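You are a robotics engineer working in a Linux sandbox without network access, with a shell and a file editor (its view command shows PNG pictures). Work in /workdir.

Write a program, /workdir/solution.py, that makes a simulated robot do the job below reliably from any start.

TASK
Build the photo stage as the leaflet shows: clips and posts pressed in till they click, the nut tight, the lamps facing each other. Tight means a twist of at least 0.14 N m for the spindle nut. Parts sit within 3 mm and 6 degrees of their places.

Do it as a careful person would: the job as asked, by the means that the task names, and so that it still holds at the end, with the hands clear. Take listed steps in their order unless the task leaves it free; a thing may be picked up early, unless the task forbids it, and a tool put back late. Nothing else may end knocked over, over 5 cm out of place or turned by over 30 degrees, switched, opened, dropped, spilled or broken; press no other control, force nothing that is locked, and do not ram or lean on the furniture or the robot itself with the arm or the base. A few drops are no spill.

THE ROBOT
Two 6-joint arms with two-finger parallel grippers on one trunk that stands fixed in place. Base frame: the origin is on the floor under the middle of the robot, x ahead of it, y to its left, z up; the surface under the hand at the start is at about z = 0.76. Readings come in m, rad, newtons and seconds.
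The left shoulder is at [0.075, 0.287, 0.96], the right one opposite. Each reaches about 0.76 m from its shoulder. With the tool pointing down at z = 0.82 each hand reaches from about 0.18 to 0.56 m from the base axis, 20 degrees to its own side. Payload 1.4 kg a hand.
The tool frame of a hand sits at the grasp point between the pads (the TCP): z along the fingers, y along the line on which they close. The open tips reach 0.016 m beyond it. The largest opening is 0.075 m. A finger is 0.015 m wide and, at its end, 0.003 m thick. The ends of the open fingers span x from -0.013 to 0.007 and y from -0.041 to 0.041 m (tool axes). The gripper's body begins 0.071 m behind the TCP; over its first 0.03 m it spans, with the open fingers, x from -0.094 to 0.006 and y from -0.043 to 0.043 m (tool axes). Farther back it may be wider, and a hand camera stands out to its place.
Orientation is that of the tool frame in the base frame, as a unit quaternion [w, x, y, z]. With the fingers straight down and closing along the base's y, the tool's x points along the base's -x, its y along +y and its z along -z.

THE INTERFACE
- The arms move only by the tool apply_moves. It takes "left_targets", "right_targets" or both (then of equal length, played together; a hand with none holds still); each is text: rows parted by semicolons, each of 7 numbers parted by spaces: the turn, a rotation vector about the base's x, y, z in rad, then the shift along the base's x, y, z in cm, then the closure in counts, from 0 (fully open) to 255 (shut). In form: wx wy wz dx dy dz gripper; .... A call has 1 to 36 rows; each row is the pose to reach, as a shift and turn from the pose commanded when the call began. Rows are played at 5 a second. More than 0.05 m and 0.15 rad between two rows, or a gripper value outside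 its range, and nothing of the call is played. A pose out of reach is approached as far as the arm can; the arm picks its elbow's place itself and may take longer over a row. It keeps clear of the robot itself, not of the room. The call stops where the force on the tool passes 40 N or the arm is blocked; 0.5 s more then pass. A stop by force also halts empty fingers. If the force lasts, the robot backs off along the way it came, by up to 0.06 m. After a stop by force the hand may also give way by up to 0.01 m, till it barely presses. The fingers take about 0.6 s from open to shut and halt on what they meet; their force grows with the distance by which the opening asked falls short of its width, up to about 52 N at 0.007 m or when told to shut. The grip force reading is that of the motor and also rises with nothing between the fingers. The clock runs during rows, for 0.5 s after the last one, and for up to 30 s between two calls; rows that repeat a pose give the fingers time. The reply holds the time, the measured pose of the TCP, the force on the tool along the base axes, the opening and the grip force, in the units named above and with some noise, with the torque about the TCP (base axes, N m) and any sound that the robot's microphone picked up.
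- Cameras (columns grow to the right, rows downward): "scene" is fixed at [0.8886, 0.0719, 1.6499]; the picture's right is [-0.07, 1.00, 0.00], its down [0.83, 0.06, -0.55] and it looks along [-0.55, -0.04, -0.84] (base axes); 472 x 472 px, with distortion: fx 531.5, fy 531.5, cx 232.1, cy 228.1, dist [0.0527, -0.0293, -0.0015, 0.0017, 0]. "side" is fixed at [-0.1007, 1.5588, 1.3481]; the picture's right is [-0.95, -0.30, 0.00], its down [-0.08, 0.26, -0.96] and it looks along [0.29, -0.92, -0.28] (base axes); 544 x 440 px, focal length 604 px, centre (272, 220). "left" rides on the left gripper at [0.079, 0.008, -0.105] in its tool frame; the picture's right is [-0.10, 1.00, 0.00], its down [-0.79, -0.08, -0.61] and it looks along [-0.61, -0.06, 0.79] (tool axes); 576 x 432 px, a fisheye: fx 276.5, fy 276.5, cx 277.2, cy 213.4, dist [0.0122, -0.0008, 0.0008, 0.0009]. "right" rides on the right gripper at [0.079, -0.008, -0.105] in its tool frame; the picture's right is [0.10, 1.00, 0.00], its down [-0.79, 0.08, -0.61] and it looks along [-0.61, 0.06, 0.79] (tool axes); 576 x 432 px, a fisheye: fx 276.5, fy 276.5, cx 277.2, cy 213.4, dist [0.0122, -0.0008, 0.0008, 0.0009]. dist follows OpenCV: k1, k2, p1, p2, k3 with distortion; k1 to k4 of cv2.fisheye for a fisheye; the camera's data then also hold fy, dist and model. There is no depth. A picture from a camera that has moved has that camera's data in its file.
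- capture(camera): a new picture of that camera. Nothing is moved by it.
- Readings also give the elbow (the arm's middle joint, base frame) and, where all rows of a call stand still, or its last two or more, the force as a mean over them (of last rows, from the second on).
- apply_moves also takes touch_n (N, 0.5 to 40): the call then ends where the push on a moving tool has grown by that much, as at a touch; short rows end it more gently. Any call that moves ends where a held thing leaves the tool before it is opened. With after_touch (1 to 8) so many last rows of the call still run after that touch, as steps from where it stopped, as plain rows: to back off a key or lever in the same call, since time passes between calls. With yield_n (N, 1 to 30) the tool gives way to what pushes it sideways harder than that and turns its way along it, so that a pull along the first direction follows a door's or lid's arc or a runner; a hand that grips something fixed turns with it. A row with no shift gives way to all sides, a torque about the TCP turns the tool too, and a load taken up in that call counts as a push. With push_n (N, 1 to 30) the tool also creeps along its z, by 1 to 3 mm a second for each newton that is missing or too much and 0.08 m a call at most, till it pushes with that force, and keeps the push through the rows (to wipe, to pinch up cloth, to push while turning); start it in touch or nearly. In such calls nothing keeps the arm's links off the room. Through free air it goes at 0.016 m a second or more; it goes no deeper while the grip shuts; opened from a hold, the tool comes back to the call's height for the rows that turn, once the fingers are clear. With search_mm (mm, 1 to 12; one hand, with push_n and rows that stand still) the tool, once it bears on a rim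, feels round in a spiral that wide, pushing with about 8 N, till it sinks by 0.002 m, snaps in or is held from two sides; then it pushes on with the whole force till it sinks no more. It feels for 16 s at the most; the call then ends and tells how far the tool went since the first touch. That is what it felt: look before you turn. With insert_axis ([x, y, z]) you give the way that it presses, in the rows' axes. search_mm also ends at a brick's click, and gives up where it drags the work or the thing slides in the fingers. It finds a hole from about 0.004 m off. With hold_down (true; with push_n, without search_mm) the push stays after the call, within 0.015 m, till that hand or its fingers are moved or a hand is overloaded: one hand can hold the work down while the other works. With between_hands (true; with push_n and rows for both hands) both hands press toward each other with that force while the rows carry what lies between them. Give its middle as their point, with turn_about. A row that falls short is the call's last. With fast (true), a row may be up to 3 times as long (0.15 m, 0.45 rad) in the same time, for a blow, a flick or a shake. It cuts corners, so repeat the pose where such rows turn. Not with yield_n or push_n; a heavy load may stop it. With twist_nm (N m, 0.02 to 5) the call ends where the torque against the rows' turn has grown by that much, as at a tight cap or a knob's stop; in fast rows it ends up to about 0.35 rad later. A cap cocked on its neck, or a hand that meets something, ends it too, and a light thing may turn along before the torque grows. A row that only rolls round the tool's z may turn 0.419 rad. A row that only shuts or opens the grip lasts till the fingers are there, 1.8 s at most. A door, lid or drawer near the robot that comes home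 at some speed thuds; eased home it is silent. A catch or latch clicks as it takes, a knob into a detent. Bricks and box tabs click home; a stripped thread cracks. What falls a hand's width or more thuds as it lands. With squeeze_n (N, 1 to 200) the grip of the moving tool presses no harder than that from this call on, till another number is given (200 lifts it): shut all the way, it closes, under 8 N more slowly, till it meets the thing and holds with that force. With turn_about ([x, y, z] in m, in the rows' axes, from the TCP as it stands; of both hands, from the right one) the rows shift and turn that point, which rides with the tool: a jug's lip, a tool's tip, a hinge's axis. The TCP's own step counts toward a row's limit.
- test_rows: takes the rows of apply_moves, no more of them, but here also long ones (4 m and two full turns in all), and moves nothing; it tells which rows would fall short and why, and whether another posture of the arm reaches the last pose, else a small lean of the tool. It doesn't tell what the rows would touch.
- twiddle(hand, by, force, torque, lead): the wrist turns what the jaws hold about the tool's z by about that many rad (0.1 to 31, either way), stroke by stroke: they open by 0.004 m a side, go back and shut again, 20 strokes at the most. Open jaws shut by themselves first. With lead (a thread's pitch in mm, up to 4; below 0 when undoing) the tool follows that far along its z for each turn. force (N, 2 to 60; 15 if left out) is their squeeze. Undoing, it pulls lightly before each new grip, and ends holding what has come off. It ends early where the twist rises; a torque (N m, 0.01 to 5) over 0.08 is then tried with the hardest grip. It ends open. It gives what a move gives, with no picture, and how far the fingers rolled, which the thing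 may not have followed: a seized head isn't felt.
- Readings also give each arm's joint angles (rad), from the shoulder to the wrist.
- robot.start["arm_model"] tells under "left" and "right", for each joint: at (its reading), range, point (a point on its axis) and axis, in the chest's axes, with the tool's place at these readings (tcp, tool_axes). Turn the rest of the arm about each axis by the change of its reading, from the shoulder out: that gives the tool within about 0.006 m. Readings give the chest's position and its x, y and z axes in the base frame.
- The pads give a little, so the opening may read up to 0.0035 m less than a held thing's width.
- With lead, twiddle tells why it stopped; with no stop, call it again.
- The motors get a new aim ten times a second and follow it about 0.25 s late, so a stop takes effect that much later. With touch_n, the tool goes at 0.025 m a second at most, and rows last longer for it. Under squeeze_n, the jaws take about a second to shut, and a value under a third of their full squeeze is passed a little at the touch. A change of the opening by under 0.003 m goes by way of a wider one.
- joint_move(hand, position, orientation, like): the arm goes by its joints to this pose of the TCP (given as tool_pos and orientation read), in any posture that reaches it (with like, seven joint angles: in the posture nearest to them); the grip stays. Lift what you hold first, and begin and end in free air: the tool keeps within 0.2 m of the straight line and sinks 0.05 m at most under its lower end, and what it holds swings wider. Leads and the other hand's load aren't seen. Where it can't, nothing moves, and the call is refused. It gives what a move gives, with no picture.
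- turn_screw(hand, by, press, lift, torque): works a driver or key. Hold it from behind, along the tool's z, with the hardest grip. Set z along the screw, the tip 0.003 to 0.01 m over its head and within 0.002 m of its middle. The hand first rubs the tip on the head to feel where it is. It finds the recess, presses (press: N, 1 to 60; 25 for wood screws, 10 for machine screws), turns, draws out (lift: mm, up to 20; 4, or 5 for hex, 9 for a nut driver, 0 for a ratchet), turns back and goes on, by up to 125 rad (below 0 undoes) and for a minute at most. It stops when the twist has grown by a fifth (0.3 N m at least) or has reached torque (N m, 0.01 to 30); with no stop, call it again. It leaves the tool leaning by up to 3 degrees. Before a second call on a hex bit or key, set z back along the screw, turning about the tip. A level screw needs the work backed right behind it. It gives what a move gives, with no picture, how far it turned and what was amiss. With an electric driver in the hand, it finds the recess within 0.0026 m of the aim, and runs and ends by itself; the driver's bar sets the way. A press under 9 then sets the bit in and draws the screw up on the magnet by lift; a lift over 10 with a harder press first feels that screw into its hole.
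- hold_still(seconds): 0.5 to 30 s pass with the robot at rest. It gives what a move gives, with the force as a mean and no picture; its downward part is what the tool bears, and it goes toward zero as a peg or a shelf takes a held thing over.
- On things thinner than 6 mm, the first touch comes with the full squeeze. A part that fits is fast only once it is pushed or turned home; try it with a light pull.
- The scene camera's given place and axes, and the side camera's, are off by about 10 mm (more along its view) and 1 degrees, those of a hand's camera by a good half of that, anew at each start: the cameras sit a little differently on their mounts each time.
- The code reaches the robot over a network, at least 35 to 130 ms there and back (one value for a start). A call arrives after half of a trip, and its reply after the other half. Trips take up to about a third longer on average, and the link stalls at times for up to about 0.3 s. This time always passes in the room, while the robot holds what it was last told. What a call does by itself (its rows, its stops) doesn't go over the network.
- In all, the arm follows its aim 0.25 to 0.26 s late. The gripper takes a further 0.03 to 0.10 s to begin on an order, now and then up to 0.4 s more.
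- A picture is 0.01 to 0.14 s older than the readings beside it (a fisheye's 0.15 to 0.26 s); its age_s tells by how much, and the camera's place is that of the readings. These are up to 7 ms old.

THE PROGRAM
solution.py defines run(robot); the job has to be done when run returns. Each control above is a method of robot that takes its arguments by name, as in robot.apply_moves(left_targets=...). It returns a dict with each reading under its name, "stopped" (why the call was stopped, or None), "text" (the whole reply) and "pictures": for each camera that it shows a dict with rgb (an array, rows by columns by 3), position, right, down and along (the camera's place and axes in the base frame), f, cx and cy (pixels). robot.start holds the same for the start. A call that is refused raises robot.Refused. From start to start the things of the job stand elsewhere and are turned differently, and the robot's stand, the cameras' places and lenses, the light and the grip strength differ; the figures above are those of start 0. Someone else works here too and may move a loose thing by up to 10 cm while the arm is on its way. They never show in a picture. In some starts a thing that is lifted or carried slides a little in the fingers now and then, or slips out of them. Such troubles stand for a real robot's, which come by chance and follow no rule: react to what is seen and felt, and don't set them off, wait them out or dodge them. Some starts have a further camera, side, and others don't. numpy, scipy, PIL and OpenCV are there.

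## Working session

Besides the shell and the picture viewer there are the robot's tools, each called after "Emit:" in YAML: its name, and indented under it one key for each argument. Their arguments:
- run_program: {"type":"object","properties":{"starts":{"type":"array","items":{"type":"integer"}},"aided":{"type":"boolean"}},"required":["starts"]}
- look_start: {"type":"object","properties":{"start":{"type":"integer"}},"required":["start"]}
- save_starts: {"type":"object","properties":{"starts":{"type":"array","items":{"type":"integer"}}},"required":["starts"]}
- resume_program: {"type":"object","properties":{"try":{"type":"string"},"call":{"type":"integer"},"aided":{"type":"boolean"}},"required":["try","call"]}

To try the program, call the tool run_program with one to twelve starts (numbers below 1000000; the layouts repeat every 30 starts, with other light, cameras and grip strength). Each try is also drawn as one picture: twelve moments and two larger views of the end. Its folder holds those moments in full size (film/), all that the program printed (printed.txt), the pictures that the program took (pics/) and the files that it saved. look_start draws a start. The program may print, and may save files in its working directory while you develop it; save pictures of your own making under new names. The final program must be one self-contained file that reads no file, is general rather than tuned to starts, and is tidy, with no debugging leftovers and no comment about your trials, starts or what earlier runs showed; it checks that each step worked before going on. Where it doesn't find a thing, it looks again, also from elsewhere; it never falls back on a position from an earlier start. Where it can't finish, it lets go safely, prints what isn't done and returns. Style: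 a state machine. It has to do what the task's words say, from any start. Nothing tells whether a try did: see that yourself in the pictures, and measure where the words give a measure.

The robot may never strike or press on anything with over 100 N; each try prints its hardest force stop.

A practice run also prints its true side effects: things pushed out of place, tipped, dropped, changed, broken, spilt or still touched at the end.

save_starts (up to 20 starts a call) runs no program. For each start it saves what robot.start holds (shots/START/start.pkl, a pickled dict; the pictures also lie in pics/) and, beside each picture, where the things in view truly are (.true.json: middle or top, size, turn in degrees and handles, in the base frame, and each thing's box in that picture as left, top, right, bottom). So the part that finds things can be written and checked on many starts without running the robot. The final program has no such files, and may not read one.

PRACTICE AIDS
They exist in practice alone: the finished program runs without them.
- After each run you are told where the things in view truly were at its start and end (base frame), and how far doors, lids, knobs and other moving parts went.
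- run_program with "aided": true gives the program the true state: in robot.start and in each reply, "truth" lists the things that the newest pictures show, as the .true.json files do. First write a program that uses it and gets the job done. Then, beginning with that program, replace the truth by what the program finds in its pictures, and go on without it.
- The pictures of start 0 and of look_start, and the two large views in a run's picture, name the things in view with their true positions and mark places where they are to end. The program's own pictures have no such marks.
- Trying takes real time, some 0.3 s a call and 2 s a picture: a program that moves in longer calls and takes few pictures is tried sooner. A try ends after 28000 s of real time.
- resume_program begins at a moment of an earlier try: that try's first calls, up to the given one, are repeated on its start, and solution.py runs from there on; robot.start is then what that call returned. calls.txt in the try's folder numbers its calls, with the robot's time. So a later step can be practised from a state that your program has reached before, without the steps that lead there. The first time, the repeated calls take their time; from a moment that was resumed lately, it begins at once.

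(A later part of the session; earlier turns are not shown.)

```bash
cd /workdir && cat src/job.py src/search.py
```

```text
# ---------------------------------------------------------------- the state machine

MOST_TROUBLES, MOST_MOVES = 8, 40


class Job(NutFitter):
    """Each state does one piece of the work and gives the next state; after a trouble the work goes on at "again"."""

    def __init__(self, robot):
        super().__init__(robot)
        self.steps = leaflet_steps()
        self.things = [self.world.add(step.name) for step in self.steps]
        self.step, self.plan, self.hand, self.again = None, None, None, self.calibrating
        self.uncalibrated, self.troubles = list(HANDS), 0
        self.unchecked = [step for step in self.steps if step.name in ('plinth', 'lamp', 'orange', 'blue', 'backdrop')]

    def run(self):
        state = self.starting
        while state:
            try:
                state = state()
            except (Trouble, self.robot.Refused) as trouble:
                state = self.troubled(state, trouble)
        undone = [step.title for step in self.steps if not step.done]
        print('not done: ' + ', '.join(undone) if undone else 'the photo stage is built')

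    def troubled(self, state, trouble):
        print('%s: %s' % (self.step.title if self.step else 'looking round', trouble))
        counter = self.step or self
        counter.troubles += 1
        if self.step and self.step.thing and self.step.thing.parent is None and counter.troubles % 2 == 0:
            self.step.thing.found = False
        if state == self.leaving:
            return None
        if state == self.giving_up:
            return self.leaving
        return self.giving_up if counter.troubles > MOST_TROUBLES else self.retreating

    def starting(self):
        for arm in self.arms.values():
            arm.anchor()
        for hand in HANDS:
            self.calibrate_mount(hand)
        return self.calibrating

    def calibrating(self):
        while self.uncalibrated:
            self.calibrate(self.uncalibrated[0])
            self.uncalibrated.pop(0)
        self.review()
        return self.surveying

    def surveying(self):
        self.again = self.surveying
        views = [view for view, _ in self.shots]
        self.find_board(views)
        self.find_all(views, scatter=0.02 * self.troubles)
        if not all(thing.found for thing in self.things):
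            self.find_all(views, leniency=0.9, scatter=0.06)
        self.shots = []
        return self.choosing

    def choosing(self):
        self.step = next((step for step in self.steps if not step.done), None)
        if self.step is None:
            return self.checking
        if self.step.thing and self.step.thing.parent is self.host(self.step):
            self.hand = None
            return self.verifying
        if self.step.thing is None:
            twins = [step for step in self.steps if step.name == self.step.name]
            things = [thing for thing in self.things if thing.name == self.step.name]
            if len(twins) > 1:
                things = min(things, things[::-1], key=lambda order: sum(map(self.bother, twins, order)))
            for step, thing in zip(twins, things):
                step.thing = thing
        return self.planning

    def bother(self, step, thing):
        """What it would cost to bring one of two like parts to a seat."""
        planner = Planner(self.world, thing, self.board)
        found = thing.found and planner.direct(planner.starts(), self.goal(step), step)
        return found[0].cost + found[1].cost if found else 20

    def planning(self):
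        step, thing, self.again = self.step, self.step.thing, self.planning
        step.moves += 1
        if step.moves > MOST_MOVES:
            return self.giving_up
        if not thing.found:
            return self.seeking
        held = thing.parent in HANDS
        self.plan = Planner(self.world, thing, self.board, step.troubles).plan(
            self.goal(step), step, self.present_grasp(thing) if held else None)
        if not held:
            return self.shoving if self.plan.way == 'shove' else self.taking
        return {'seat': self.seating, 'board': self.setting_down, 'air': self.handing_over,
                'aside': self.setting_aside}[self.plan.way]

    def seeking(self):
        self.seek(self.step.thing, self.goal(self.step))
        far, _ = gap(self.world.pose(self.step.thing), self.goal(self.step))
        if far > 0.003 or self.step.fix == 'screw':
            return self.planning
        self.step.turned = nearest_turn(self.step.thing.kind, self.step.seat,
                                        inv(self.world.pose(self.host(self.step))) @ self.world.pose(self.step.thing))
        self.world.put(self.step.thing, self.host(self.step), self.step.place, spread(0.8, 10, 0.3, 1.5))
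        return self.pressing if self.step.fix == 'click' else self.verifying

    def taking(self):
        if self.grip(self.step.thing, self.plan.take):
            self.lift(self.plan.take.hand, LIFT)
        return self.planning

    def shoving(self):
        self.shove(self.step.thing, self.plan.take, self.plan.then)
        return self.planning

    def setting_down(self):
        self.put_down(self.step.thing, self.plan.then.pose)
        return self.planning

    def setting_aside(self):
        self.set_aside(self.step.thing)
        self.step.thing.found = False
        return self.planning

    def handing_over(self):
        self.hand_over(self.step.thing, self.plan.then)
        return self.planning

    def seating(self):
        step, self.hand = self.step, self.step.thing.parent
        step.turned = inv(self.world.pose(self.host(step))) @ self.plan.then.pose
        self.insert(step)
        self.again = {'screw': self.tightening, 'click': self.pressing, None: self.verifying}[step.fix]
        if step.fix == 'click' and self.arms[self.hand].clicked():
            self.again = self.finishing
        self.release(step)
        return self.again

    def tightening(self):
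        step = self.step
        self.hand = self.tighten(step)
        self.world.put(step.thing, self.base, step.seat, spread(0.5, 1, 0.3, 3))
        if self.examine(step, [self.look(self.hand)]) and self.height(step) > 0.004:
            raise Trouble('the nut binds before it is down')
        return self.finishing

    def pressing(self):
        step, self.again = self.step, self.pressing
        if self.press_top(step):
            return self.finishing
        if step.troubles == 0:
            raise Trouble('no click was heard')
        return self.verifying

    def verifying(self):
        step, self.again = self.step, self.verifying
        thing, hands = step.thing, [self.hand] if self.hand else []
        if not self.examine(step, map(self.look, hands)) or self.fault(step):
            self.world.loosen(thing, spread(0.5, 1, 0.2, 1))
            place = self.world.pose(thing)[:3, 3]
            if not self.examine(step, self.survey(place + self.chance.uniform(-0.07, 0.07, (2, 3)) * [1, 1, 0])):
                self.again = self.planning
                raise self.lost(thing, 'is not in its seat')
        return {None: self.finishing, 'turn': self.turning, 'place': self.planning}[self.fault(step)]

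    def turning(self):
        self.step.moves += 1
        if self.step.moves > MOST_MOVES:
            return self.giving_up
        self.turn_straight(self.step)
        return self.verifying

    def finishing(self):
        """Notes a part as seated; only a lamp's turn and the backdrop's place stay as they were seen."""
        step = self.step
        if step.name not in ('lamp', 'backdrop'):
            self.world.put(step.thing, self.host(step), step.place, spread(0.4, 0.5, 0.2, 0.3))
        step.done = True
        if step.host and step.host.name == 'lamp' and self.fault(step.host):
            step.host.done, self.step = False, step.host
            return self.turning
        return self.choosing

    def checking(self):
        """A last look at the parts that sit loosely; one that is amiss is done again."""
        self.again = self.checking
        views = self.survey(apply(self.base.T, [(-0.06, 0.08, 0), (-0.06, -0.08, 0)])) if self.unchecked else []
        for step in list(self.unchecked):
            self.unchecked.remove(step)
            self.world.loosen(step.thing, spread(0.3, 1.0 * (step.name == 'lamp'), 0.2, 0.5))
            step.done = self.examine(step, views) and not self.fault(step)
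        return self.leaving if all(step.done for step in self.steps) else self.choosing

    def retreating(self):
        """Takes the hands off what they may touch."""
        for hand, arm in self.arms.items():
            if arm.grip and not self.load(hand):
                arm.open_to(min(OPENING, arm.width + 0.012))
            if self.world.tool(hand)[2, 3] < 0.92 and Room(self.world, hand).clearance(arm.q, arm.width) < 0.025:
                self.lift(hand, LIFT)
        return self.again

    def giving_up(self):
        for hand in HANDS:
            if self.load(hand):
                self.set_aside(self.load(hand))
        self.retreating()
        return self.leaving

    def leaving(self):
        for hand in HANDS:
            self.park(hand)
        return None


def run(robot):
    Job(robot).run()


# ---------------------------------------------------------------- finding the kit and its parts

# kind: (paint, height of its patch, radius of the patch's hole, radius of the patch)
PATCHES = {'ring': ('blue', 0.009, 0.0121, 0.0235), 'platter': ('white', 0.005, 0, 0.06), 'nut': ('brass', 0.008, 0, 0.013),
           'plinth': ('red', 0.02, 0, 0.027), 'clip': ('yellow', 0.012, 0, 0.015), 'orange': ('orange', 0.005, 0, 0.022),
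           'blue': ('blue', 0.005, 0, 0.022)}
# kind: (height of its outline, half its length, half its width)
OBLONGS = {'lamp': (0.034, 0.018, 0.023), 'post': (0.008, 0.04, 0.007)}
# where the racks hold things, in the board's frame (mm, degrees)
RACKED = {'post': ((112, -172, 2.5, 0), (112, -208, 2.5, 0)), 'orange': ((35, -261, 0, 90),), 'blue': ((35, -197, 0, 90),),
          'backdrop': ((55, 293, 0, 0),)}
# the least score at which a guess is believed, in the order in which the kinds are looked for
LEAST = {'backdrop': 0.7, 'post': 0.4, 'orange': 0.75, 'blue': 0.75, 'platter': 0.55, 'plinth': 0.85, 'ring': 0.5,
         'clip': 0.8, 'nut': 0.7, 'lamp': 0.55, 'base': 0.4, 'board': 0.2}
# by how much more a guess has to score for the search to end
SURE = 1.25
# the turns that leave a lamp's outer box as it is, no turn first
FLIPS = [pose(R, KINDS['lamp'].middle - R @ KINDS['lamp'].middle)
         for R in (rz(a * np.pi) @ ry(b * np.pi / 2) for a in range(2) for b in range(4))]
# places to look at, in the board's frame
SURVEY = ((-0.1, 0.1, 0), (-0.08, 0.27, 0), (0.12, 0.24, 0), (-0.1, -0.1, 0), (-0.08, -0.28, 0), (0.12, -0.22, 0))


class Finder(Surveyor):
    """Finds the kit and its parts in pictures."""

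    def standing(self, but=None):
        return [(t.solids, self.world.pose(t)) for t in self.world.things
                if t.found and t is not but and t.parent not in HANDS]

    def bearers(self):
        return [(t.solids, self.world.pose(t)) for t in self.world.things
                if t.found and (t in (self.base, self.board) or t.parent is self.base and t.name == 'platter')]

    def occupied(self, kind, T):
        middle = apply(T, kind.middle)
        return any(s.depth(apply(inv(self.world.pose(t)), middle)) < 0.004
                   for t in self.world.things if t.found and t.kind.holds and (t.parent is None or t.kind is kind)
                   for s in t.solids)

    def find_board(self, views):
        ground, kind = Ground(views, WHOLE_TABLE, cell=0.005), self.board.kind
        others, guesses = self.standing(self.board), []
        for point, yaw, _ in ground.peaks(ground.racks(), 2, 0.04):
            T = pose(rz(yaw), np.r_[point[:2], BOARD])
            some = zip(*(best_views(views, apply(T, s.middle), others, 3) for s in kind.solids[1:4]))
            some = [view for three in some for view in three]
            slid = [Guess(kind, T @ pose(None, (0, y, 0)), spread(0.1, 1.5, 4, 0.5)) for y in np.arange(-3, 4) * 0.008]
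            guesses += [likeliest(slid, some, others)] if some else []
        best = max(guesses, key=lambda guess: guess.score, default=None)
        if best is not None and best.score > LEAST['board']:
            self.world.put(self.board, None, best.T, spread(0.1, 0.3, 1.5, 0.5))

    def in_nest(self, thing, views, seats):
        """Guesses at a thing in the racks' places and in some seats."""
        racks = [self.world.pose(self.board) @ pose(rz(np.radians(yaw)), np.array([x, y, z]) / 1000)
                 for x, y, z, yaw in RACKED.get(thing.name, ())]
        others, cov = self.standing(thing), spread(0.7 if thing.name == 'post' else 2.5, 1, 2.2, 0.7)
        nests = [(T, best_views(views, apply(T, thing.kind.middle), others, 5)) for T in racks + list(seats)]
        return [likeliest([Guess(thing.kind, T, cov)], some, others) for T, some in nests if some]

    def lying_at(self, thing, views, point, yaws=None):
        """The best guess at a thing that lies about a point: in its usual ways, else in any."""
        kind, others, best = thing.kind, self.standing(thing), []
        some = best_views(views, point + 0.012 * UP, others, 5)
        usual = 1 if thing.name in ('lamp', 'plinth') else len(kind.rests)
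        for rests, handicap in ((kind.rests[:usual], 0.0), (kind.rests[usual:], 0.07)):
            if some and rests and not any(guess.score > SURE * LEAST[thing.name] for guess in best):
                guesses = []
                for rest in rests:
                    period = 2 * np.pi / (len(kind.turns) if abs(rest[2, 2]) > 0.9 else 1)
                    for yaw in np.arange(0, period - 0.01, np.pi / 6) if yaws is None else yaws:
                        cov = about(spread(5, 9 if yaws is None else 6, 2.5, 3), -rz(yaw) @ rest[:3, :3] @ kind.middle)
                        guesses.append(Guess(kind, pose(rz(yaw), point) @ rest, cov, handicap))
                flat = likeliest(guesses, some, others)
                cov = about(spread(14, 6, 2, 3), -flat.T[:3, :3] @ kind.middle)
                best += [flat, likeliest([Guess(kind, flat.T, cov, handicap + 0.02)], some, others)]
        best = max(best, key=lambda guess: guess.score, default=None)
        return self.faces_told(best, others) if best and kind.marks else best

    @staticmethod
    def faces_told(guess, others):
        """A guess at a lamp, turned the way round that its marks show, or else upright."""
        def odd(flip):
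            return (guess.T @ flip)[2, 2] < 0.7

        kind, views = guess.kind, [view for view, _ in guess.fits]
        flip = max(FLIPS, key=lambda flip: np.mean([kind.marking(view, T @ flip, others) for view, T in guess.fits])
                   - 0.3 * odd(flip))
        cov = about(spread(2, 2, 1, 1), -(guess.T @ flip)[:3, :3] @ kind.middle)
        return likeliest([Guess(kind, guess.T @ flip, cov, 0.04 * odd(flip))], views, others)

    def on_table(self, thing, views, area, wanted):
        """Guesses at a thing that lies somewhere in an area, until so many are sure."""
        world, ground, guesses = self.world, Ground(views, area, self.bearers()), []
        if thing.name in OBLONGS:
            votes = ground.oblongs(OBLONGS[thing.name][0], OBLONGS[thing.name][1:])
        elif thing.name in PATCHES:
            votes = ground.spots(*PATCHES[thing.name])
        else:
            return []
        taken = [(apply(world.pose(t), t.kind.middle), min(0.8 * t.kind.size, 0.02)) for t in world.things
                 if t.found and t.kind.holds]
        for point, yaw, _ in ground.peaks(votes, 7 if thing.name in OBLONGS else 4, 0.025, taken):
            sure = [apply(guess.T, guess.kind.middle) for guess in guesses if guess.score > SURE * LEAST[thing.name]]
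            if len(sure) < wanted and all(np.linalg.norm(point[:2] - other[:2]) > 0.02 for other in sure):
                guess = self.lying_at(thing, views, point, yaw + np.arange(4) * np.pi / 2 if thing.name in OBLONGS else None)
                guesses += [guess] if guess else []
        return guesses

    def settle(self, thing, guess):
        """Notes a thing as found; one that lies about flat on a level ground is taken to lie just so."""
        kind, T, cov = thing.kind, guess.T, guess.cov + spread(0.5, 1, 1.5, 1)
        for rest, turn in itertools.product(kind.rests, kind.turns):
            up = guess.T[:3, :3] @ (rest @ turn)[2, :3]
            R = rot(np.cross(up, UP)) @ guess.T[:3, :3]
            flat = pose(R, apply(guess.T, kind.middle) - R @ kind.middle)
            if up[2] > np.cos(0.07):
                points = apply(flat, kind.skin)
                floor = floor_at(self.bearers(), points[:, :2])
                clear = points[:, 2].min() - floor.max()
                if abs(clear) < 0.004 and np.mean(floor > floor.max() - 0.001) > 0.8:
                    T, cov = shifted(flat, -clear * UP), spread(0.4, 2, 2, 0.5)
                break
        self.world.put(thing, None, T, cov)
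        thing.votes = 0.0

    def find(self, name, views, area, seats=(), leniency=1.0):
        """Looks for the missing things of one kind, first where they belong and then in an area."""
        missing = [t for t in self.world.things if t.name == name and not t.found]
        for search in (lambda: self.in_nest(missing[0], views, seats),
                       lambda: self.on_table(missing[0], views, area, len(missing))):
            for guess in sorted(search() if missing else [], key=lambda guess: -guess.score):
                if missing and guess.score > leniency * LEAST[name] and not self.occupied(guess.kind, guess.T):
                    self.settle(missing.pop(0), guess)

    def find_all(self, views=(), seats=(), leniency=1.0, scatter=0.0):
        """Looks over the whole kit, for the board and for all that is missing."""
        places = SURVEY + scatter * self.chance.uniform(-1, 1, (len(SURVEY), 3)) * [1, 1, 0]
        middle = self.board.T if self.board.found else shifted(self.base.T, (BOARD - BASE_TOP) * UP)
        views = list(views) + self.survey(apply(middle, places))
        self.find_board(views)
        if not self.board.found:
            raise Trouble('the board is not to be seen')
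        for name in LEAST:
            self.find(name, views, WHOLE_TABLE, [T for kind, T in seats if kind == name], leniency)

    def seek(self, thing, seat):
        """Looks for a thing around where it was last, then all over the table, again and again."""
        last = apply(thing.T, thing.kind.middle)
        if last[2] > TABLE - 0.02:
            turns = self.chance.uniform(0, 2) + np.arange(3) * 2.1
            views = self.survey([np.r_[last[:2], BOARD] + 0.08 * rz(turn)[:, 0] for turn in turns])
            self.find(thing.name, views, (last[:2] - 0.14, last[:2] + 0.14), [seat])
        for leniency in (1.0, 0.8):
            if not thing.found:
                self.find_all((), [(thing.name, seat)], leniency, 0.06)
        if not thing.found:
            raise Trouble('the %s is not to be found' % thing.name)

    def observe(self, view, thing, move=None):
        """Takes in a thing from a picture if it shows there; by the spread move, if it clearly fits better so."""
        def shows(match):
            return match.quality >= 0.5 and match.count >= 20 and match.score > 0.63 * LEAST[thing.name]

        match = self.world.match(view, thing)
        if move is not None:
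            other = self.world.match(view, thing, move=move)
            if shows(other) and other.score > 1.1 * match.score + 0.04:
                self.world.loosen(thing, move)
                match = other
        if shows(match):
            self.world.believe(view, thing, match)
            if thing.kind.marks and self.mistaken(view, thing):
                raise Trouble('the lamp is not the way round that it seemed')
        return shows(match)

    def mistaken(self, view, thing):
        """Sums up, picture by picture, which way round a bare lamp's marks show it; turns it so once that is clear."""
        if any(t.parent is thing or t.parent in HANDS for t in self.world.things if t is not thing):
            return False
        self.place(view)
        T, others = self.world.pose(thing), self.standing(thing)
        marks = np.array([thing.kind.marking(view, T @ flip, others) for flip in FLIPS])
        thing.votes = np.maximum(0.8 * thing.votes + marks - marks[0], -1)
        if thing.votes.max() < 0.9:
            return False
        flip = FLIPS[thing.votes.argmax()]
        thing.T, thing.votes = thing.T @ flip, 0.0
        if thing.parent in HANDS:
            self.grasp = self.grasp.turned(inv(flip))
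        return True
```

```bash
cd /workdir && cat src/find.py src/ground.py src/survey.py src/rec.py
```

```text
# ---------------------------------------------------------------- finding things in pictures

def socket_spots(view):
    """Pixels of dark holes within bright, colourless rims, the clearest first."""
    grey = colours(view).min(2)
    spots = []
    for size in (7, 13, 25):
        shut = cv2.morphologyEx(grey, cv2.MORPH_CLOSE, cv2.getStructuringElement(cv2.MORPH_ELLIPSE, (size, size)))
        opened = cv2.morphologyEx(shut, cv2.MORPH_OPEN, np.ones((2 * size + 5, 2 * size + 5), np.uint8))
        holes = ((shut - grey > 0.4 * shut) & (shut > 1.25 * opened + 12)).astype(np.uint8)
        n, labels, stats, centres = cv2.connectedComponentsWithStats(holes)
        for i in range(1, n):
            x, y, w, h, area = stats[i]
            if area < max(4, 0.5 * w * h) or max(w, h) > 2.2 * size or not view.inside(centres[i], 6):
                continue
            a = np.linspace(0, 2 * np.pi, 16, endpoint=False)
            ring = np.c_[np.cos(a) * (w + 1), np.sin(a) * (h + 1)] / 2
            cuts = view.sample(centres[i] + np.linspace(0.9, 3.2, 14)[:, None, None] * ring, grey)
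            rim, ground = cuts[:9].max(0), cuts[7:].min(0)
            clear = np.percentile((rim - np.maximum(ground, grey[labels == i].min())) / (rim + 10), 20)
            if clear > 0.15:
                spots.append((clear, centres[i]))
    kept = []
    for _, uv in sorted(spots, key=lambda spot: -spot[0]):
        if all(np.linalg.norm(uv - other) > 6 for other in kept):
            kept.append(uv)
    return np.array(kept[:14]).reshape(-1, 2)


def base_guesses(view, cam):
    """Poses of the base at which three or four of its sockets lie on spots, the best first."""
    uv = socket_spots(view)
    uv = uv[(view.bearing(uv) @ cam[2, :3]) < -0.2]
    at = view.on_level(uv, BASE_TOP, cam)[:, :2] @ [1, 1j]
    marks = np.array(POST_SOCKETS + CLIP_SOCKETS) @ [0.001, 0.001j]
    guesses = {}
    for i, j in itertools.permutations(range(len(at)), 2):
        for a, b in itertools.combinations(range(4), 2):
            turn = (at[j] - at[i]) / (marks[b] - marks[a])
            miss = np.abs(at[i] + turn * (marks[:, None] - marks[a]) - at)
            hit, nearest = miss.min(1) < 0.02, miss.argmin(1)
            if abs(np.log(abs(turn))) < 0.25 and hit.sum() >= 3:
                centre = at[i] - turn * marks[a]
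                T = pose(rz(np.angle(turn)), [centre.real, centre.imag, BASE_TOP])
                guesses[tuple(np.where(hit, nearest, -1))] = T
    ranked = []
    for pairs, T0 in guesses.items():
        pairs, T = np.array(pairs), T0
        P, goal = np.c_[marks.real, marks.imag, np.zeros(4)][pairs >= 0], uv[pairs[pairs >= 0]]
        prior = np.linalg.inv(spread(3, 20, 50, 20))
        for _ in range(5):
            now = view.project(apply(T, P), cam).ravel()
            J = np.array([view.project(apply(nudged(T, e), P), cam).ravel() - now for e in np.eye(6) * 1e-5]).T / 1e-5
            T = nudged(T, np.linalg.solve(J.T @ J + prior, J.T @ (goal.ravel() - now) - prior @ offset(T, T0)))
        cost = ((view.project(apply(T, P), cam) - goal) ** 2).sum() + offset(T, T0) @ prior @ offset(T, T0)
        ranked.append((cost - 10 * len(P), T))
    return [T for _, T in sorted(ranked, key=lambda guess: guess[0])[:4]]


# ---------------------------------------------------------------- searching the table in many pictures at once

WHOLE_TABLE = ((0.16, -0.66), (0.84, 0.72))
CAMERA_DOUBT = spread(0.3, 0.3, 1.0, 1.0)


def uncovered(view):
    """Where a hand's picture is not covered by its own gripper."""
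    uv = np.stack(np.meshgrid(np.arange(2, view.w, 4), np.arange(2, view.h, 4)), -1)
    rays = view.bearing(uv.reshape(-1, 2)) @ view.cam[:3, :3].T
    free = np.isinf(cast(view.hands, view.cam[:3, 3], rays)[0]).reshape(uv.shape[:2])
    free &= view.inside(uv, 4) & (uv[..., 1] < 0.69 * view.h)
    return cv2.erode(free.astype(np.float32), np.ones((5, 5)))


def worth(view, points):
    """Pixels of points, and how much a picture tells of them: the more, the nearer and steeper it sees them."""
    uv, ray = view.project(points, view.cam), view.cam[:3, 3] - points
    far = np.sqrt(np.einsum('...c,...c->...', ray, ray))
    return uv, view.sample(uv / 4 - 0.5, view.free) * np.clip(ray[..., 2] / far - 0.35, 0, 1) / (far / 0.3) ** 2


def floor_at(bodies, xy):
    """The height of what lies under some places."""
    eye = np.array([0.45, 0.0, 100.0])
    rays = unit(np.c_[xy.reshape(-1, 2), np.full(xy.size // 2, BOARD)] - eye)
    return np.maximum(eye[2] + cast(bodies, eye, rays)[0] * rays[:, 2], TABLE).reshape(xy.shape[:-1])


class Ground:
    """Pictures laid over a grid of places, at some height over the bodies that bear things."""

    def __init__(self, views, area, bodies=(), cell=0.0025):
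        self.views, self.cell = views, cell
        self.xy = np.stack(np.meshgrid(*(np.arange(a, b, cell) for a, b in zip(*area)), indexing='ij'), -1)
        self.floor = floor_at(bodies, self.xy)

    def mean(self, z, read):
        total = weights = 0
        for view in self.views:
            uv, weight = worth(view, np.dstack([self.xy, self.floor + z]))
            total, weights = total + weight * read(view, uv), weights + weight
        return total / (weights + 0.03)

    def tinted(self, paint, z):
        return self.mean(z, lambda view, uv: view.sample(uv, tint(view, paint))).astype(np.float32)

    def edges(self, z):
        """The mean edge at each place, as a complex number of twice its direction."""
        def read(view, uv):
            grey = cv2.GaussianBlur(np.log(view.sample(uv).mean(2) + 15), (0, 0), 0.7)
            g = cv2.Sobel(grey, -1, 0, 1) / 8 + 1j * cv2.Sobel(grey, -1, 1, 0) / 8
            return g * g / (np.abs(g) * (np.abs(g) + 0.03) + 1e-9)
        return self.mean(z, read)

    def stencil(self, radius):
        k = np.arange(-int(radius / self.cell) - 1, int(radius / self.cell) + 2) * self.cell
        return np.stack(np.meshgrid(k, k, indexing='ij'), -1)

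    @staticmethod
    def cover(field, inner, outer):
        kernel = inner / inner.sum() - outer / outer.sum()
        return cv2.filter2D(field, -1, kernel.astype(np.float32), borderType=cv2.BORDER_CONSTANT)

    def spots(self, paint, z, hole, radius):
        """How much each place is the middle of a patch of some colour."""
        r = np.linalg.norm(self.stencil(1.3 * radius + 0.01), axis=-1)
        outer = (r > 1.3 * radius) & (r < 1.3 * radius + 0.01) | (r < 0.7 * hole)
        return self.cover(self.tinted(paint, z), (r >= hole) & (r < 0.9 * radius), outer)[None], [0.0]

    def oblongs(self, z, half):
        """How much each place is, in each turn, the middle of an oblong of edges; its weakest sides count most."""
        field, at = self.edges(z), self.stencil(np.hypot(*half) + 0.004)
        yaws, scores = np.arange(0, np.pi, np.pi / 18), []
        for yaw in yaws:
            local = at @ rz(yaw)[:2, :2]
            along = (field * np.exp(-2j * yaw)).real.astype(np.float32)
            sides = []
            for k, s in itertools.product((0, 1), (-1, 1)):
                side = np.exp(-0.5 * ((local[..., k] - s * half[k]) / 0.002) ** 2) * (np.abs(local[..., 1 - k]) < half[1 - k])
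                sides.append((1 - 2 * k) * cv2.filter2D(along, -1, (side / side.sum()).astype(np.float32)))
            scores.append(np.sort(np.dstack(sides)) @ np.float32([0.4, 0.3, 0.2, 0.1]))
        r = np.linalg.norm(at, axis=-1) < min(half)
        return np.array(scores) * cv2.filter2D(self.tinted('grey', z), -1, r / r.sum()) ** 2, yaws

    def racks(self):
        """How much each place is, in each turn, the middle of the board, going by its wooden racks."""
        field, at = self.tinted('wood', 0.019), self.stencil(0.36)
        yaws, scores = np.arange(-np.pi, np.pi, np.pi / 60), []
        for yaw in yaws:
            depth = np.min([(np.abs(at @ rz(yaw)[:2, :2] - s.middle[:2]) - np.ptp(s.corners, axis=0)[:2] / 2).max(-1)
                            for s in KINDS['board'].solids[1:4]], axis=0)
            scores.append(self.cover(field, depth < 0, (depth > 0.006) & (depth < 0.02)))
        return np.array(scores), yaws

    def peaks(self, votes, count, apart, taken=()):
        """The best places and turns, away from each other and from the (point, radius) that are taken."""
        scores, yaws = votes
        best, found = scores.max(0) * (self.floor < BASE_TOP + 0.04), []
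        for point, radius in taken:
            best[np.linalg.norm(self.xy - point[:2], axis=-1) < radius] = 0
        while len(found) < count and best.max() > max(0.06, 0.4 * found[0][2] if found else 0):
            k = np.unravel_index(best.argmax(), best.shape)
            found.append((np.r_[self.xy[k], self.floor[k]], yaws[scores[:, k[0], k[1]].argmax()], best[k]))
            best[np.linalg.norm(self.xy - self.xy[k], axis=-1) < apart] = 0
        return found


class Guess:
    """A pose that a thing may have, fitted to one picture after another; an unusual pose bears a handicap."""

    def __init__(self, kind, T, cov, handicap=0.0):
        self.kind, self.T, self.cov, self.handicap = kind, T, cov, handicap
        self.scores, self.fits = [], []

    def test(self, view, others, learn=True):
        match = fit(view, view.cam, self.kind.solids, self.T, learn * self.cov + CAMERA_DOUBT, view.hands + others)
        self.scores.append(match.score + 0.12 * self.kind.marking(view, match.T, others))
        self.fits.append((view, match.T))
        if learn and match.quality > 0.4:
            damp = np.linalg.inv(np.eye(6) + match.info @ CAMERA_DOUBT)
            self.cov = np.linalg.inv(np.linalg.inv(self.cov) + damp @ match.info)
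            self.T = nudged(self.T, self.cov @ damp @ match.pull)

    @property
    def score(self):
        return np.mean(self.scores) - self.handicap


def best_views(views, point, others, count):
    """Pictures that show a point well and from different sides."""
    ways = [unit(view.cam[:3, 3] - point) for view in views]
    worths = np.array([worth(view, point + 0.012 * np.r_[np.eye(3), -np.eye(3)])[1].mean() for view in views])
    for i, view in enumerate(views):
        hit = cast(others, view.cam[:3, 3], -ways[i][None])[0][0]
        worths[i] *= hit > np.linalg.norm(view.cam[:3, 3] - point) - 0.02
    chosen = []
    while len(chosen) < count and worths.max() > 0.02:
        k = worths.argmax()
        chosen.append(views[k])
        worths *= np.minimum(np.linalg.norm(np.array(ways) - ways[k], axis=1) / 0.5, 1)
    return chosen


def likeliest(guesses, views, others):
    """Sifts guesses picture by picture, and scores the last ones afresh."""
    for view in views:
        for guess in guesses:
            guess.test(view, others)
        guesses = sorted(guesses, key=lambda guess: -guess.score)[:max(3, len(guesses) // 2)]
    for guess in guesses[:4]:
        guess.scores, guess.fits = [], []
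        for view in views:
            guess.test(view, others, False)
    return max(guesses[:4], key=lambda guess: guess.score)


# ---------------------------------------------------------------- getting one's bearings

class Surveyor(Body):
    """Learns the arms' errors from pictures of the base."""

    def __init__(self, robot):
        super().__init__(robot)
        self.base, self.board = self.world.add('base'), self.world.add('board')
        self.shots, self.grasp = [], None

    def calibrate_mount(self, hand):
        for lean, y in ((1.0, 0.25), (1.2, 0.4), (0.8, 0.15), (1.4, 0.3)):
            self.travel_to(hand, tool_pose([0.42, y * SIDE[hand], 1.1], 0, lean))
            if self.world.check_mount(self.look(hand)):
                return

    def sight_base(self, view, searching):
        """Takes in the base from a picture; searching, also where it is far from where it was thought to be."""
        world, base, cam = self.world, self.base, self.world.camera(view.hand)
        matches = [world.match(view, base)] if base.found else []
        if searching and not any(m.quality > 0.75 for m in matches):
            for T in base_guesses(view, cam):
                guess = fit(view, cam, base.solids, T, spread(2, 1, 3, 5), world.bodies(base))
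                if guess.quality > 0.6 and not base.found:
                    world.put(base, None, pose(rz(heading_of(guess.T)), np.r_[guess.T[:2, 3], BASE_TOP]),
                              spread(0.05, 10, 50, 0.3))
                if guess.quality > 0.6:
                    matches.append(world.match(view, base, guess.T, False))
        best = max(matches, key=lambda m: m.quality, default=None)
        if best is None or best.quality < 0.6 or best.count < 60:
            return False
        world.believe(view, base, best)
        return True

    def shoot(self, hand):
        """A picture that is kept, with the arm's state, to be gone over again."""
        view = self.look(hand)
        self.shots.append((view, {h: copy.copy(arm) for h, arm in self.arms.items()}))
        return view

    def overlook(self, hand, target, near=0.28):
        """Goes high over a place, to look down on it as steeply as may be; tells whether it could."""
        room = Room(self.world, hand, other=False)
        views = [(unit(target - (T @ MOUNTS[hand])[:3, 3])[2] + 0.1 * abs(q[5]), q)
                 for q, T in viewpoints(self.world, hand, target, near, near + 0.09, self.chance, 500, (-0.1, 0.7))
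                 if T[2, 3] > 0.95]
        for _, q in sorted(views, key=lambda view: view[0]):
            if room.clearance(q, OPENING, far=0.05) > 0.04:
                self.park(OTHER[hand])
                self.travel(hand, q, OPENING)
                return True
        return False

    def find_base(self, hand):
        """Looks down on the table here and there until the base shows."""
        places = [np.array([x, y, BASE_TOP]) for x, y in ((0.47, 0.1), (0.47, -0.05), (0.47, 0.25), (0.35, 0.1),
                                                          (0.58, 0.1), (0.45, -0.2), (0.4, 0.35))]
        for place in [self.base.T[:3, 3]] * self.base.found + places:
            if self.overlook(hand, place, 0.33) and self.sight_base(self.shoot(hand), True):
                return
        raise Trouble('the base is not to be seen')

    def calibrate(self, hand, count=7):
        """Looks at the base from postures that lie far apart."""
        self.find_base(hand)
        room, middle = Room(self.world, hand), self.base.T[:3, 3]
        choices = [q for q, T in viewpoints(self.world, hand, middle, 0.24, 0.36, self.chance, 400)
                   if T[2, 3] > 0.94 and T[0, 3] < middle[0] + 0.03 and room.clearance(q, OPENING, far=0.05) > 0.04]
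        tried, taken, scale = [self.arms[hand].q], 1, np.array([2, 1.5, 1.5, 1, 1, 0.5])
        while taken < count and len(tried) < 2 * count and choices:
            tried.append(choices.pop(cdist(choices * scale, tried * scale).min(1).argmax()))
            self.travel(hand, tried[-1])
            taken += self.sight_base(self.shoot(hand), True)
        if taken < 4:
            raise Trouble('too few pictures of the base')

    def review(self):
        """Goes over the kept pictures again, now that the errors are roughly known."""
        world, now = self.world, dict(self.arms)
        for hand in HANDS:
            k = np.delete(world.k[hand], MOUNT)
            world.P[k], world.P[:, k] = 0, 0
            world.P[k, k] = (np.delete(ARM_SPREAD, MOUNT) * 0.7) ** 2
        world.put(self.base, None, self.base.T, spread(0.05, 1, 5, 0.3))
        for searching in (True, False):
            for view, arms in self.shots:
                self.arms.update(arms)
                world.age()
                self.sight_base(view, searching)
                self.place(view)
        self.arms.update(now)
        world.age()

    def survey(self, places):
        """Pictures from over some places, each taken by the nearer hand if it can."""
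        views = []
        for place in sorted(places, key=lambda place: place[1]):
            for hand in sorted(HANDS, key=lambda hand: np.linalg.norm(shoulder(hand) - place)):
                if self.overlook(hand, place):
                    views.append(self.look(hand))
                    self.sight_base(views[-1], False)
                    self.place(views[-1])
                    break
        return views


# ---- dev only
import resource,pickle,time,traceback,io,zlib,base64
class Rec:
    def __init__(s,robot):
        s.r=robot; s.start=robot.start; s.Refused=robot.Refused; s.log=[]; s.n=0; s.t0=time.time(); s.t=0; s.out=open('trace.txt','w')
    def __getattr__(s,name):
        f=getattr(s.r,name)
        def call(**kw):
            try: r=f(**kw)
            except s.Refused as e:
                s.say('REFUSED',name,e); raise
            s.n+=1; s.t=r.get('time',s.t)
            k={a:b for a,b in r.items() if a not in('pictures','text') and (a!='truth' or name=='capture')}
            k['pictures']={c:{a:b for a,b in p.items() if a!='rgb'} for c,p in r.get('pictures',{}).items()}
            s.log.append(dict(n=s.n,name=name,kw=kw,reply=k))
            if r.get('stopped') or any('reach' in a for a in r): s.say('STOP',r.get('stopped'),[a for a in r if 'reach' in a])
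            if r.get('heard'): s.say('HEARD',r['heard'])
            return r
        return call
    def say(s,*a):
        print(s.n,'%.0f'%s.t,*a,file=s.out); s.out.flush()
    def note(s,**kw): s.log.append(dict(n=s.n,name='note',**kw))
    def save(s): pickle.dump(s.log,open('log.pkl','wb'))
REC=[None]; DEPTH=[0]
def say(*a): REC[0].say('  '*DEPTH[0]+' '.join(map(str,a)))
def fmt(x):
    if isinstance(x,Step): return x.title
    if isinstance(x,Thing): return x.name
    if isinstance(x,Option): return 'Opt(%s %.2f w%.0f z%s%s at %s)'%(x.hand,x.cost,x.grasp.width*1000,fmt((x.pose@x.grasp.T)[:3,2]),' rough'*x.grasp.rough,fmt(x.pose[:3,3]))
    if isinstance(x,Plan): return 'Plan(%s, %s, %s)'%(fmt(x.take),x.way,fmt(x.then))
    if isinstance(x,View): return 'view#%s'%getattr(x,'n','')
    if isinstance(x,np.ndarray): return np.array2string(x[:3,3] if x.shape==(4,4) else x,precision=4,suppress_small=True,threshold=8,max_line_width=200)
    if isinstance(x,(float,np.floating)): return '%.4g'%x
    if isinstance(x,(tuple,list)): return '('+','.join(map(fmt,x[:6]))+')'
    if isinstance(x,(Grasp,Guess,map)): return type(x).__name__
    return str(x)
def trace(cls,name,after=None):
    f=getattr(cls,name)
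    def g(self,*a,**k):
        DEPTH[0]+=1; n0=REC[0].n
        try: r=f(self,*a,**k)
        except Exception as e:
            DEPTH[0]-=1; say('[%d]'%n0,name,fmt(a),'RAISED',repr(e)); raise
        DEPTH[0]-=1; say('[%d]'%n0,name,fmt(a),'->',fmt(r),after(self,*a) if after else ''); return r
    setattr(cls,name,g)
def where(self,*a):
    st=self.step
    if st is None or st.thing is None or not st.thing.found: return ''
    e=offset(self.world.pose(st.thing),nearest_turn(st.thing.kind,self.goal(st),self.world.pose(st.thing)))
    return '| off deg %s mm %s'%(np.degrees(e[:3]).round(1),(e[3:]*1000).round(1))
def held(self,hand,*a):
    return where(self)+' strain %s'%(self.arms[hand].strain*STIFFNESS).round(2)
_send=Arm.send
def send(self,aims,grip=None,**o):
    q0=self.q; r=_send(self,aims,grip,**o)
    self.robot.note(kind='send',hand=self.hand,q0=q0,q=self.q,aim=self.aim,rows=len(aims),width=self.width,f=self.reply[self.hand+'_wrist_force'],t=self.reply[self.hand+'_ft_torque'])
    return r
Arm.send=send
_look=Body.look
def look(self,hand):
    v=_look(self,hand); w=self.world; v.n=self.robot.n; self.robot.pics=getattr(self.robot,'pics',0)+1 if 'pics' in self.robot.__dict__ else 1
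    say('look',hand,'pic',self.robot.pics)
    self.robot.note(kind='look',hand=hand,tag=None,cam=w.camera(hand),tools={h:w.tool(h) for h in HANDS},
          arms={h:{k:x for k,x in a.__dict__.items() if k not in('robot','reply','mate')} for h,a in self.arms.items()},errors=copy.deepcopy(w.errors),
          things=[(t.name,t.found,t.parent if not isinstance(t.parent,Thing) else w.things.index(t.parent),t.T.copy(),w.pose(t)) for t in w.things])
    return v
Body.look=look
_match=World.match
def match(self,view,thing,start=None,search=True,move=None):
    m=_match(self,view,thing,start,search,move); e=offset(m.T,self.pose(thing))
    say('  match',thing.name,'loose'*(move is not None),'q %.2f n %d s %.2f'%(m.quality,m.count,m.score),np.degrees(e[:3]).round(1),(e[3:]*1000).round(1))
    REC[0].note(kind='match',view=getattr(view,'n',0),thing=thing.name,index=self.things.index(thing),T=m.T,T0=self.pose(thing),cam=self.camera(view.hand),score=m.score,quality=m.quality,loose=move is not None)
    return m
World.match=match
_settle=Finder.settle
def settle(self,thing,guess):
    _settle(self,thing,guess); say('found',thing.name,'%.2f'%guess.score,fmt(apply(thing.T,thing.kind.middle)),'z',fmt(thing.T[:3,2]),'x',fmt(thing.T[:3,0]))
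Finder.settle=settle
for n in ('grip','put_down','hand_over','set_aside','watch','check_mount','mistaken','press_top','examine','fault','find_all','seek','tighten','stroke','find_board','calibrate','turn_straight','back_off','centre','bother','park','shove','pinch'):
    trace(World if n=='check_mount' else Job,n)
for n in ('land','enter','slide_home','start_thread','aim_at','sight','insert'): trace(Job,n,where)
for n in ('dip','push','reach','touch_down'): trace(Job,n,held)
trace(Job,'close_on',lambda s,t,h,g:'width %.1f of %.1f'%(s.arms[h].width*1000,g.width*1000))
trace(Job,'best_stroke'); trace(Planner,'plan')
class Freezer(pickle.Pickler):
    def persistent_id(s,o):
        if o is REC[0]: return ('robot',)
        if isinstance(o,type) and globals().get(o.__name__) is o: return ('class',o.__name__)
        for n,k in KINDS.items():
            if o is k: return ('kind',n)
            if o is k.solids: return ('solids',n)
        if isinstance(o,dict) and 'pictures' in o: return ('reply',)
        if isinstance(o,View): return ('none',)
class Thawer(pickle.Unpickler):
    def persistent_load(s,p):
        return {'robot':lambda:REC[0],'class':lambda:globals()[p[1]],'kind':lambda:KINDS[p[1]],'solids':lambda:KINDS[p[1]].solids,'reply':lambda:REC[0].start,'none':lambda:None}[p[0]]()
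def freeze(x):
    b=io.BytesIO(); Freezer(b).dump(x); return zlib.compress(b.getvalue(),1)
def thaw(b): return Thawer(io.BytesIO(zlib.decompress(b))).load()
RESUME=None; STOP_AFTER=None; SKIP=(); LIMIT=3500
def skipping(job):
    for hand in HANDS:
        if job.load(hand): job.set_aside(job.load(hand))
    job.retreating()
    bad=[job.step]
    for s in job.steps:
        if s.host in bad or any(m in bad for m in s.marks) or s.name=='plinth' and any(b.name=='nut' for b in bad) or s.name=='platter' and any(b.name=='ring' for b in bad): bad.append(s)
    for s in bad: s.done=True; s.skipped=True; print('SKIPPED',s.title)
    return job.choosing
def run(robot):
    rec=REC[0]=Rec(robot)
    if RESUME: job,state=thaw(base64.b64decode(RESUME)); state=getattr(job,state); [a.read(robot.start) for a in job.arms.values()]
    else: job=Job(rec); state=job.starting
    for s in job.steps:
        if s.title in SKIP: s.done=s.skipped=True
    try:
        while state:
            name=state.__name__
            if name=='giving_up' and job.step and not getattr(job.step,'skipped',0) and rec.t<LIMIT: state=functools.partial(skipping,job); name='skipping'
            if name=='checking' and any(getattr(s,'skipped',0) for s in job.steps): state,name=job.leaving,'leaving'
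            if rec.t>LIMIT and name in('planning','verifying'): print('TIME'); state,name=job.giving_up,'giving_up'
            say('==',name,fmt(job.step),'wall %.0f cpu %.0f mem %.0f'%(time.time()-rec.t0,time.process_time(),resource.getrusage(0).ru_maxrss/1024))
            if not job.shots and name not in('starting','skipping'): rec.note(kind='state',state=name,step=fmt(job.step),job=freeze((job,name)))
            if name=='finishing':
                print('%s %.0f;'%(job.step.title,rec.t),end=' '); rec.save()
                if job.step.title==STOP_AFTER: break
            try: state=state()
            except (Trouble,rec.Refused) as trouble:
                say('TROUBLE',trouble); state=job.troubled(state,trouble)
    except Exception:
        print(traceback.format_exc()[-900:]); say(traceback.format_exc())
    print('undone',[s.title for s in job.steps if not s.done or getattr(s,'skipped',0)],'calls',rec.n,'t',round(rec.t),'wall',round(time.time()-rec.t0))
    rec.save()
```

```bash
cd /workdir && cat tv.sh lq.py cr.py lg.py; W=180 ./tv.sh 014_start13 595 640 | head -70
```

```text
#!/bin/bash
# tv.sh RUN n0 n1 [pattern to drop]
awk -v a=$2 -v b=$3 '$1>=a && $1<=b' /workdir/runs/$1/trace.txt | grep -v "${4:-match\|look \|park\|== \(planning\|choosing\)\|bother\|fault\|examine}" | sed 's/(left,\[[^]]*\],/(L,/; s/(right,\[[^]]*\],/(R,/; s/,\[[-0-9. ]*\])/)/; s/ off deg//; s/  */ /g; s/strain \[0. 0. 0. 0. 0. 0.\]//; s/wall.*//' | cut -c1-${W:-170}
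import pickle,sys,numpy as np
np.set_printoptions(precision=1,suppress=True,linewidth=200)
L=pickle.load(open(f'/workdir/runs/{sys.argv[1]}/log.pkl','rb'))
for e in L:
    if int(sys.argv[2])<=e['n']<=int(sys.argv[3]):
        if e.get('kind')=='send': print(e['n'],e['hand'][0],e['rows'],'dq',1000*(e['q']-e['q0']),'lag',1000*(e['aim']-e['q']),'f',e['f'],'w %.1f'%(e['width']*1000))
        elif e['name'] in('apply_moves','joint_move'):
            x={k:v for k,v in e['reply'].items() if ('reach' in k or k in('stopped','heard')) and v}
            if x or e['name']=='joint_move': print(e['n'],e['name'],x)
"""python cr.py run thing n n n ... : crops round a thing (as estimated)"""
from lg import *
def crop(lk,P,half=.05,out=300):
    v=lk['view']; c=v.project(P,lk['cam']); s=int(min(400,2*half*v.f[0]/np.linalg.norm(P-lk['cam'][:3,3])))
    lo=np.clip(c-s/2,0,[v.w-s,v.h-s]).astype(int)
    return cv2.resize((((v.rgb[lo[1]:lo[1]+s,lo[0]:lo[0]+s]/255.)**.7)*255).astype(np.uint8),(out,out),interpolation=cv2.INTER_CUBIC)
if __name__=='__main__':
    run,name=sys.argv[1:3]; L=getlog(run); V={e['n']:e for e in looks(run,L)}; ims=[]
    for n in map(int,sys.argv[3:]):
        m=[e for e in L if e.get('kind')=='match' and e['thing']==name and e['view']==n]
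        P=apply(m[0]['T0'],KINDS[name].middle)
        ims.append((str(n),crop(V[n],P)))
    save('cr',ims,4,300,300)
from dev import *
def getlog(run):
    L=pickle.load(open(f'/workdir/runs/{run}/log.pkl','rb'))
    return L
def looks(run,L=None):
    L=L or getlog(run);out=[]
    caps={e['n']:e for e in L if e['name']=='capture'}
    files=sorted(f for f in glob.glob(f'/workdir/runs/{run}/pics/*.png') if not os.path.basename(f).startswith('000'))
    files.sort(key=lambda f:int(os.path.basename(f).split('_')[0]))
    for e,f in zip([e for e in L if e.get('kind')=='look'],files):
        p=dict(caps[e['n']]['reply']['pictures'][e['hand']]);p['rgb']=cv2.imread(f)[...,::-1].copy();e['view']=View(p);e['view'].hand=e['hand'];e['file']=f;e['truth']=caps[e['n']]['reply'].get('truth');out.append(e)
    return out
595 1266 [591] sight (right post,(right,left)) -> None | [ 0.8 -1.7 -0. ] mm [ 5. 2.6 28.7]
602 1276 [595] aim_at (right post,(0,0),0.0004) -> 0.0002776 | [ 1.1 -2.4 -0. ] mm [ 6.1 3.2 28.6]
603 1278 [602] dip (right,0.02063) -> True | [-0.5 -0.3 0. ] mm [-0.2 -1.4 11.7] strain [0. 0.23 0. 0. 0. 0. ]
603 1278 [602] land (right post,(0,0)) -> None | [-0.5 -0.3 0. ] mm [-0.2 -1.4 11.7]
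604 1282 [603] push (R,2,0.003,1.5,12) -> True | [-0.7 -0.3 0. ] mm [-0.2 -1.4 3.7] 
604 1282 [603] enter (right post) -> True | [-0.7 -0.3 0. ] mm [-0.2 -1.4 3.7]
605 1283 HEARD snap
605 1283 [604] push (R,2,0.005729,0,6) -> True | [-0.7 -0.3 0. ] mm [ 0.3 -0.9 -0. ] strain [ 0. 0.36 0.68 -0.06 0. 0. ]
605 1283 [604] slide_home (right post) -> True | [-0.7 -0.3 0. ] mm [ 0.3 -0.9 -0. ]
605 1283 [581] insert (right post) -> None | [-0.7 -0.3 0. ] mm [ 0.3 -0.9 -0. ]
608 1288 == finishing right post 
608 1288 [608] plan ([0.3526 0.1441 0.8484],left lamp,None) -> Plan(Opt(left 1.18 w36 z[-0.0642 -0.0274 -0.9976] at [ 0.2168 -0.1643 0.7656]), seat, Opt(left 0.00 w36 z[-0.0699 0.0
608 1288 == taking left lamp 
612 1305 [612] mistaken (view#612,lamp) -> False 
614 1310 [613] reach (left) -> 0.0005501 | [-0. 0.1 24.5] mm [-136.5 -307.8 -82.9] strain [0. 0. 0.02 0. 0. 0. ]
616 1313 [614] close_on (lamp,left,Grasp) -> True width 35.2 of 36.0
616 1313 [608] grip (lamp,Opt(left 1.18 w36 z[-0.0642 -0.0274 -0.9976] at [ 0.2168 -0.1643 0.7656])) -> True 
617 1316 [617] plan ([0.3526 0.144 0.8484],left lamp,Grasp) -> Plan(Opt(left 0.00 w36 z[-0.0615 -0.0259 -0.9978] at [ 0.2177 -0.1639 0.8088]), seat, Opt(left 0.00 w36 z[-0.0678 0.0
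617 1316 == seating left lamp 
626 1328 [624] sight (left lamp,(left)) -> None | [-0.3 -0.9 0.5] mm [-5.1 1.2 37.7]
628 1339 [627] watch (right,left lamp) -> True 
```

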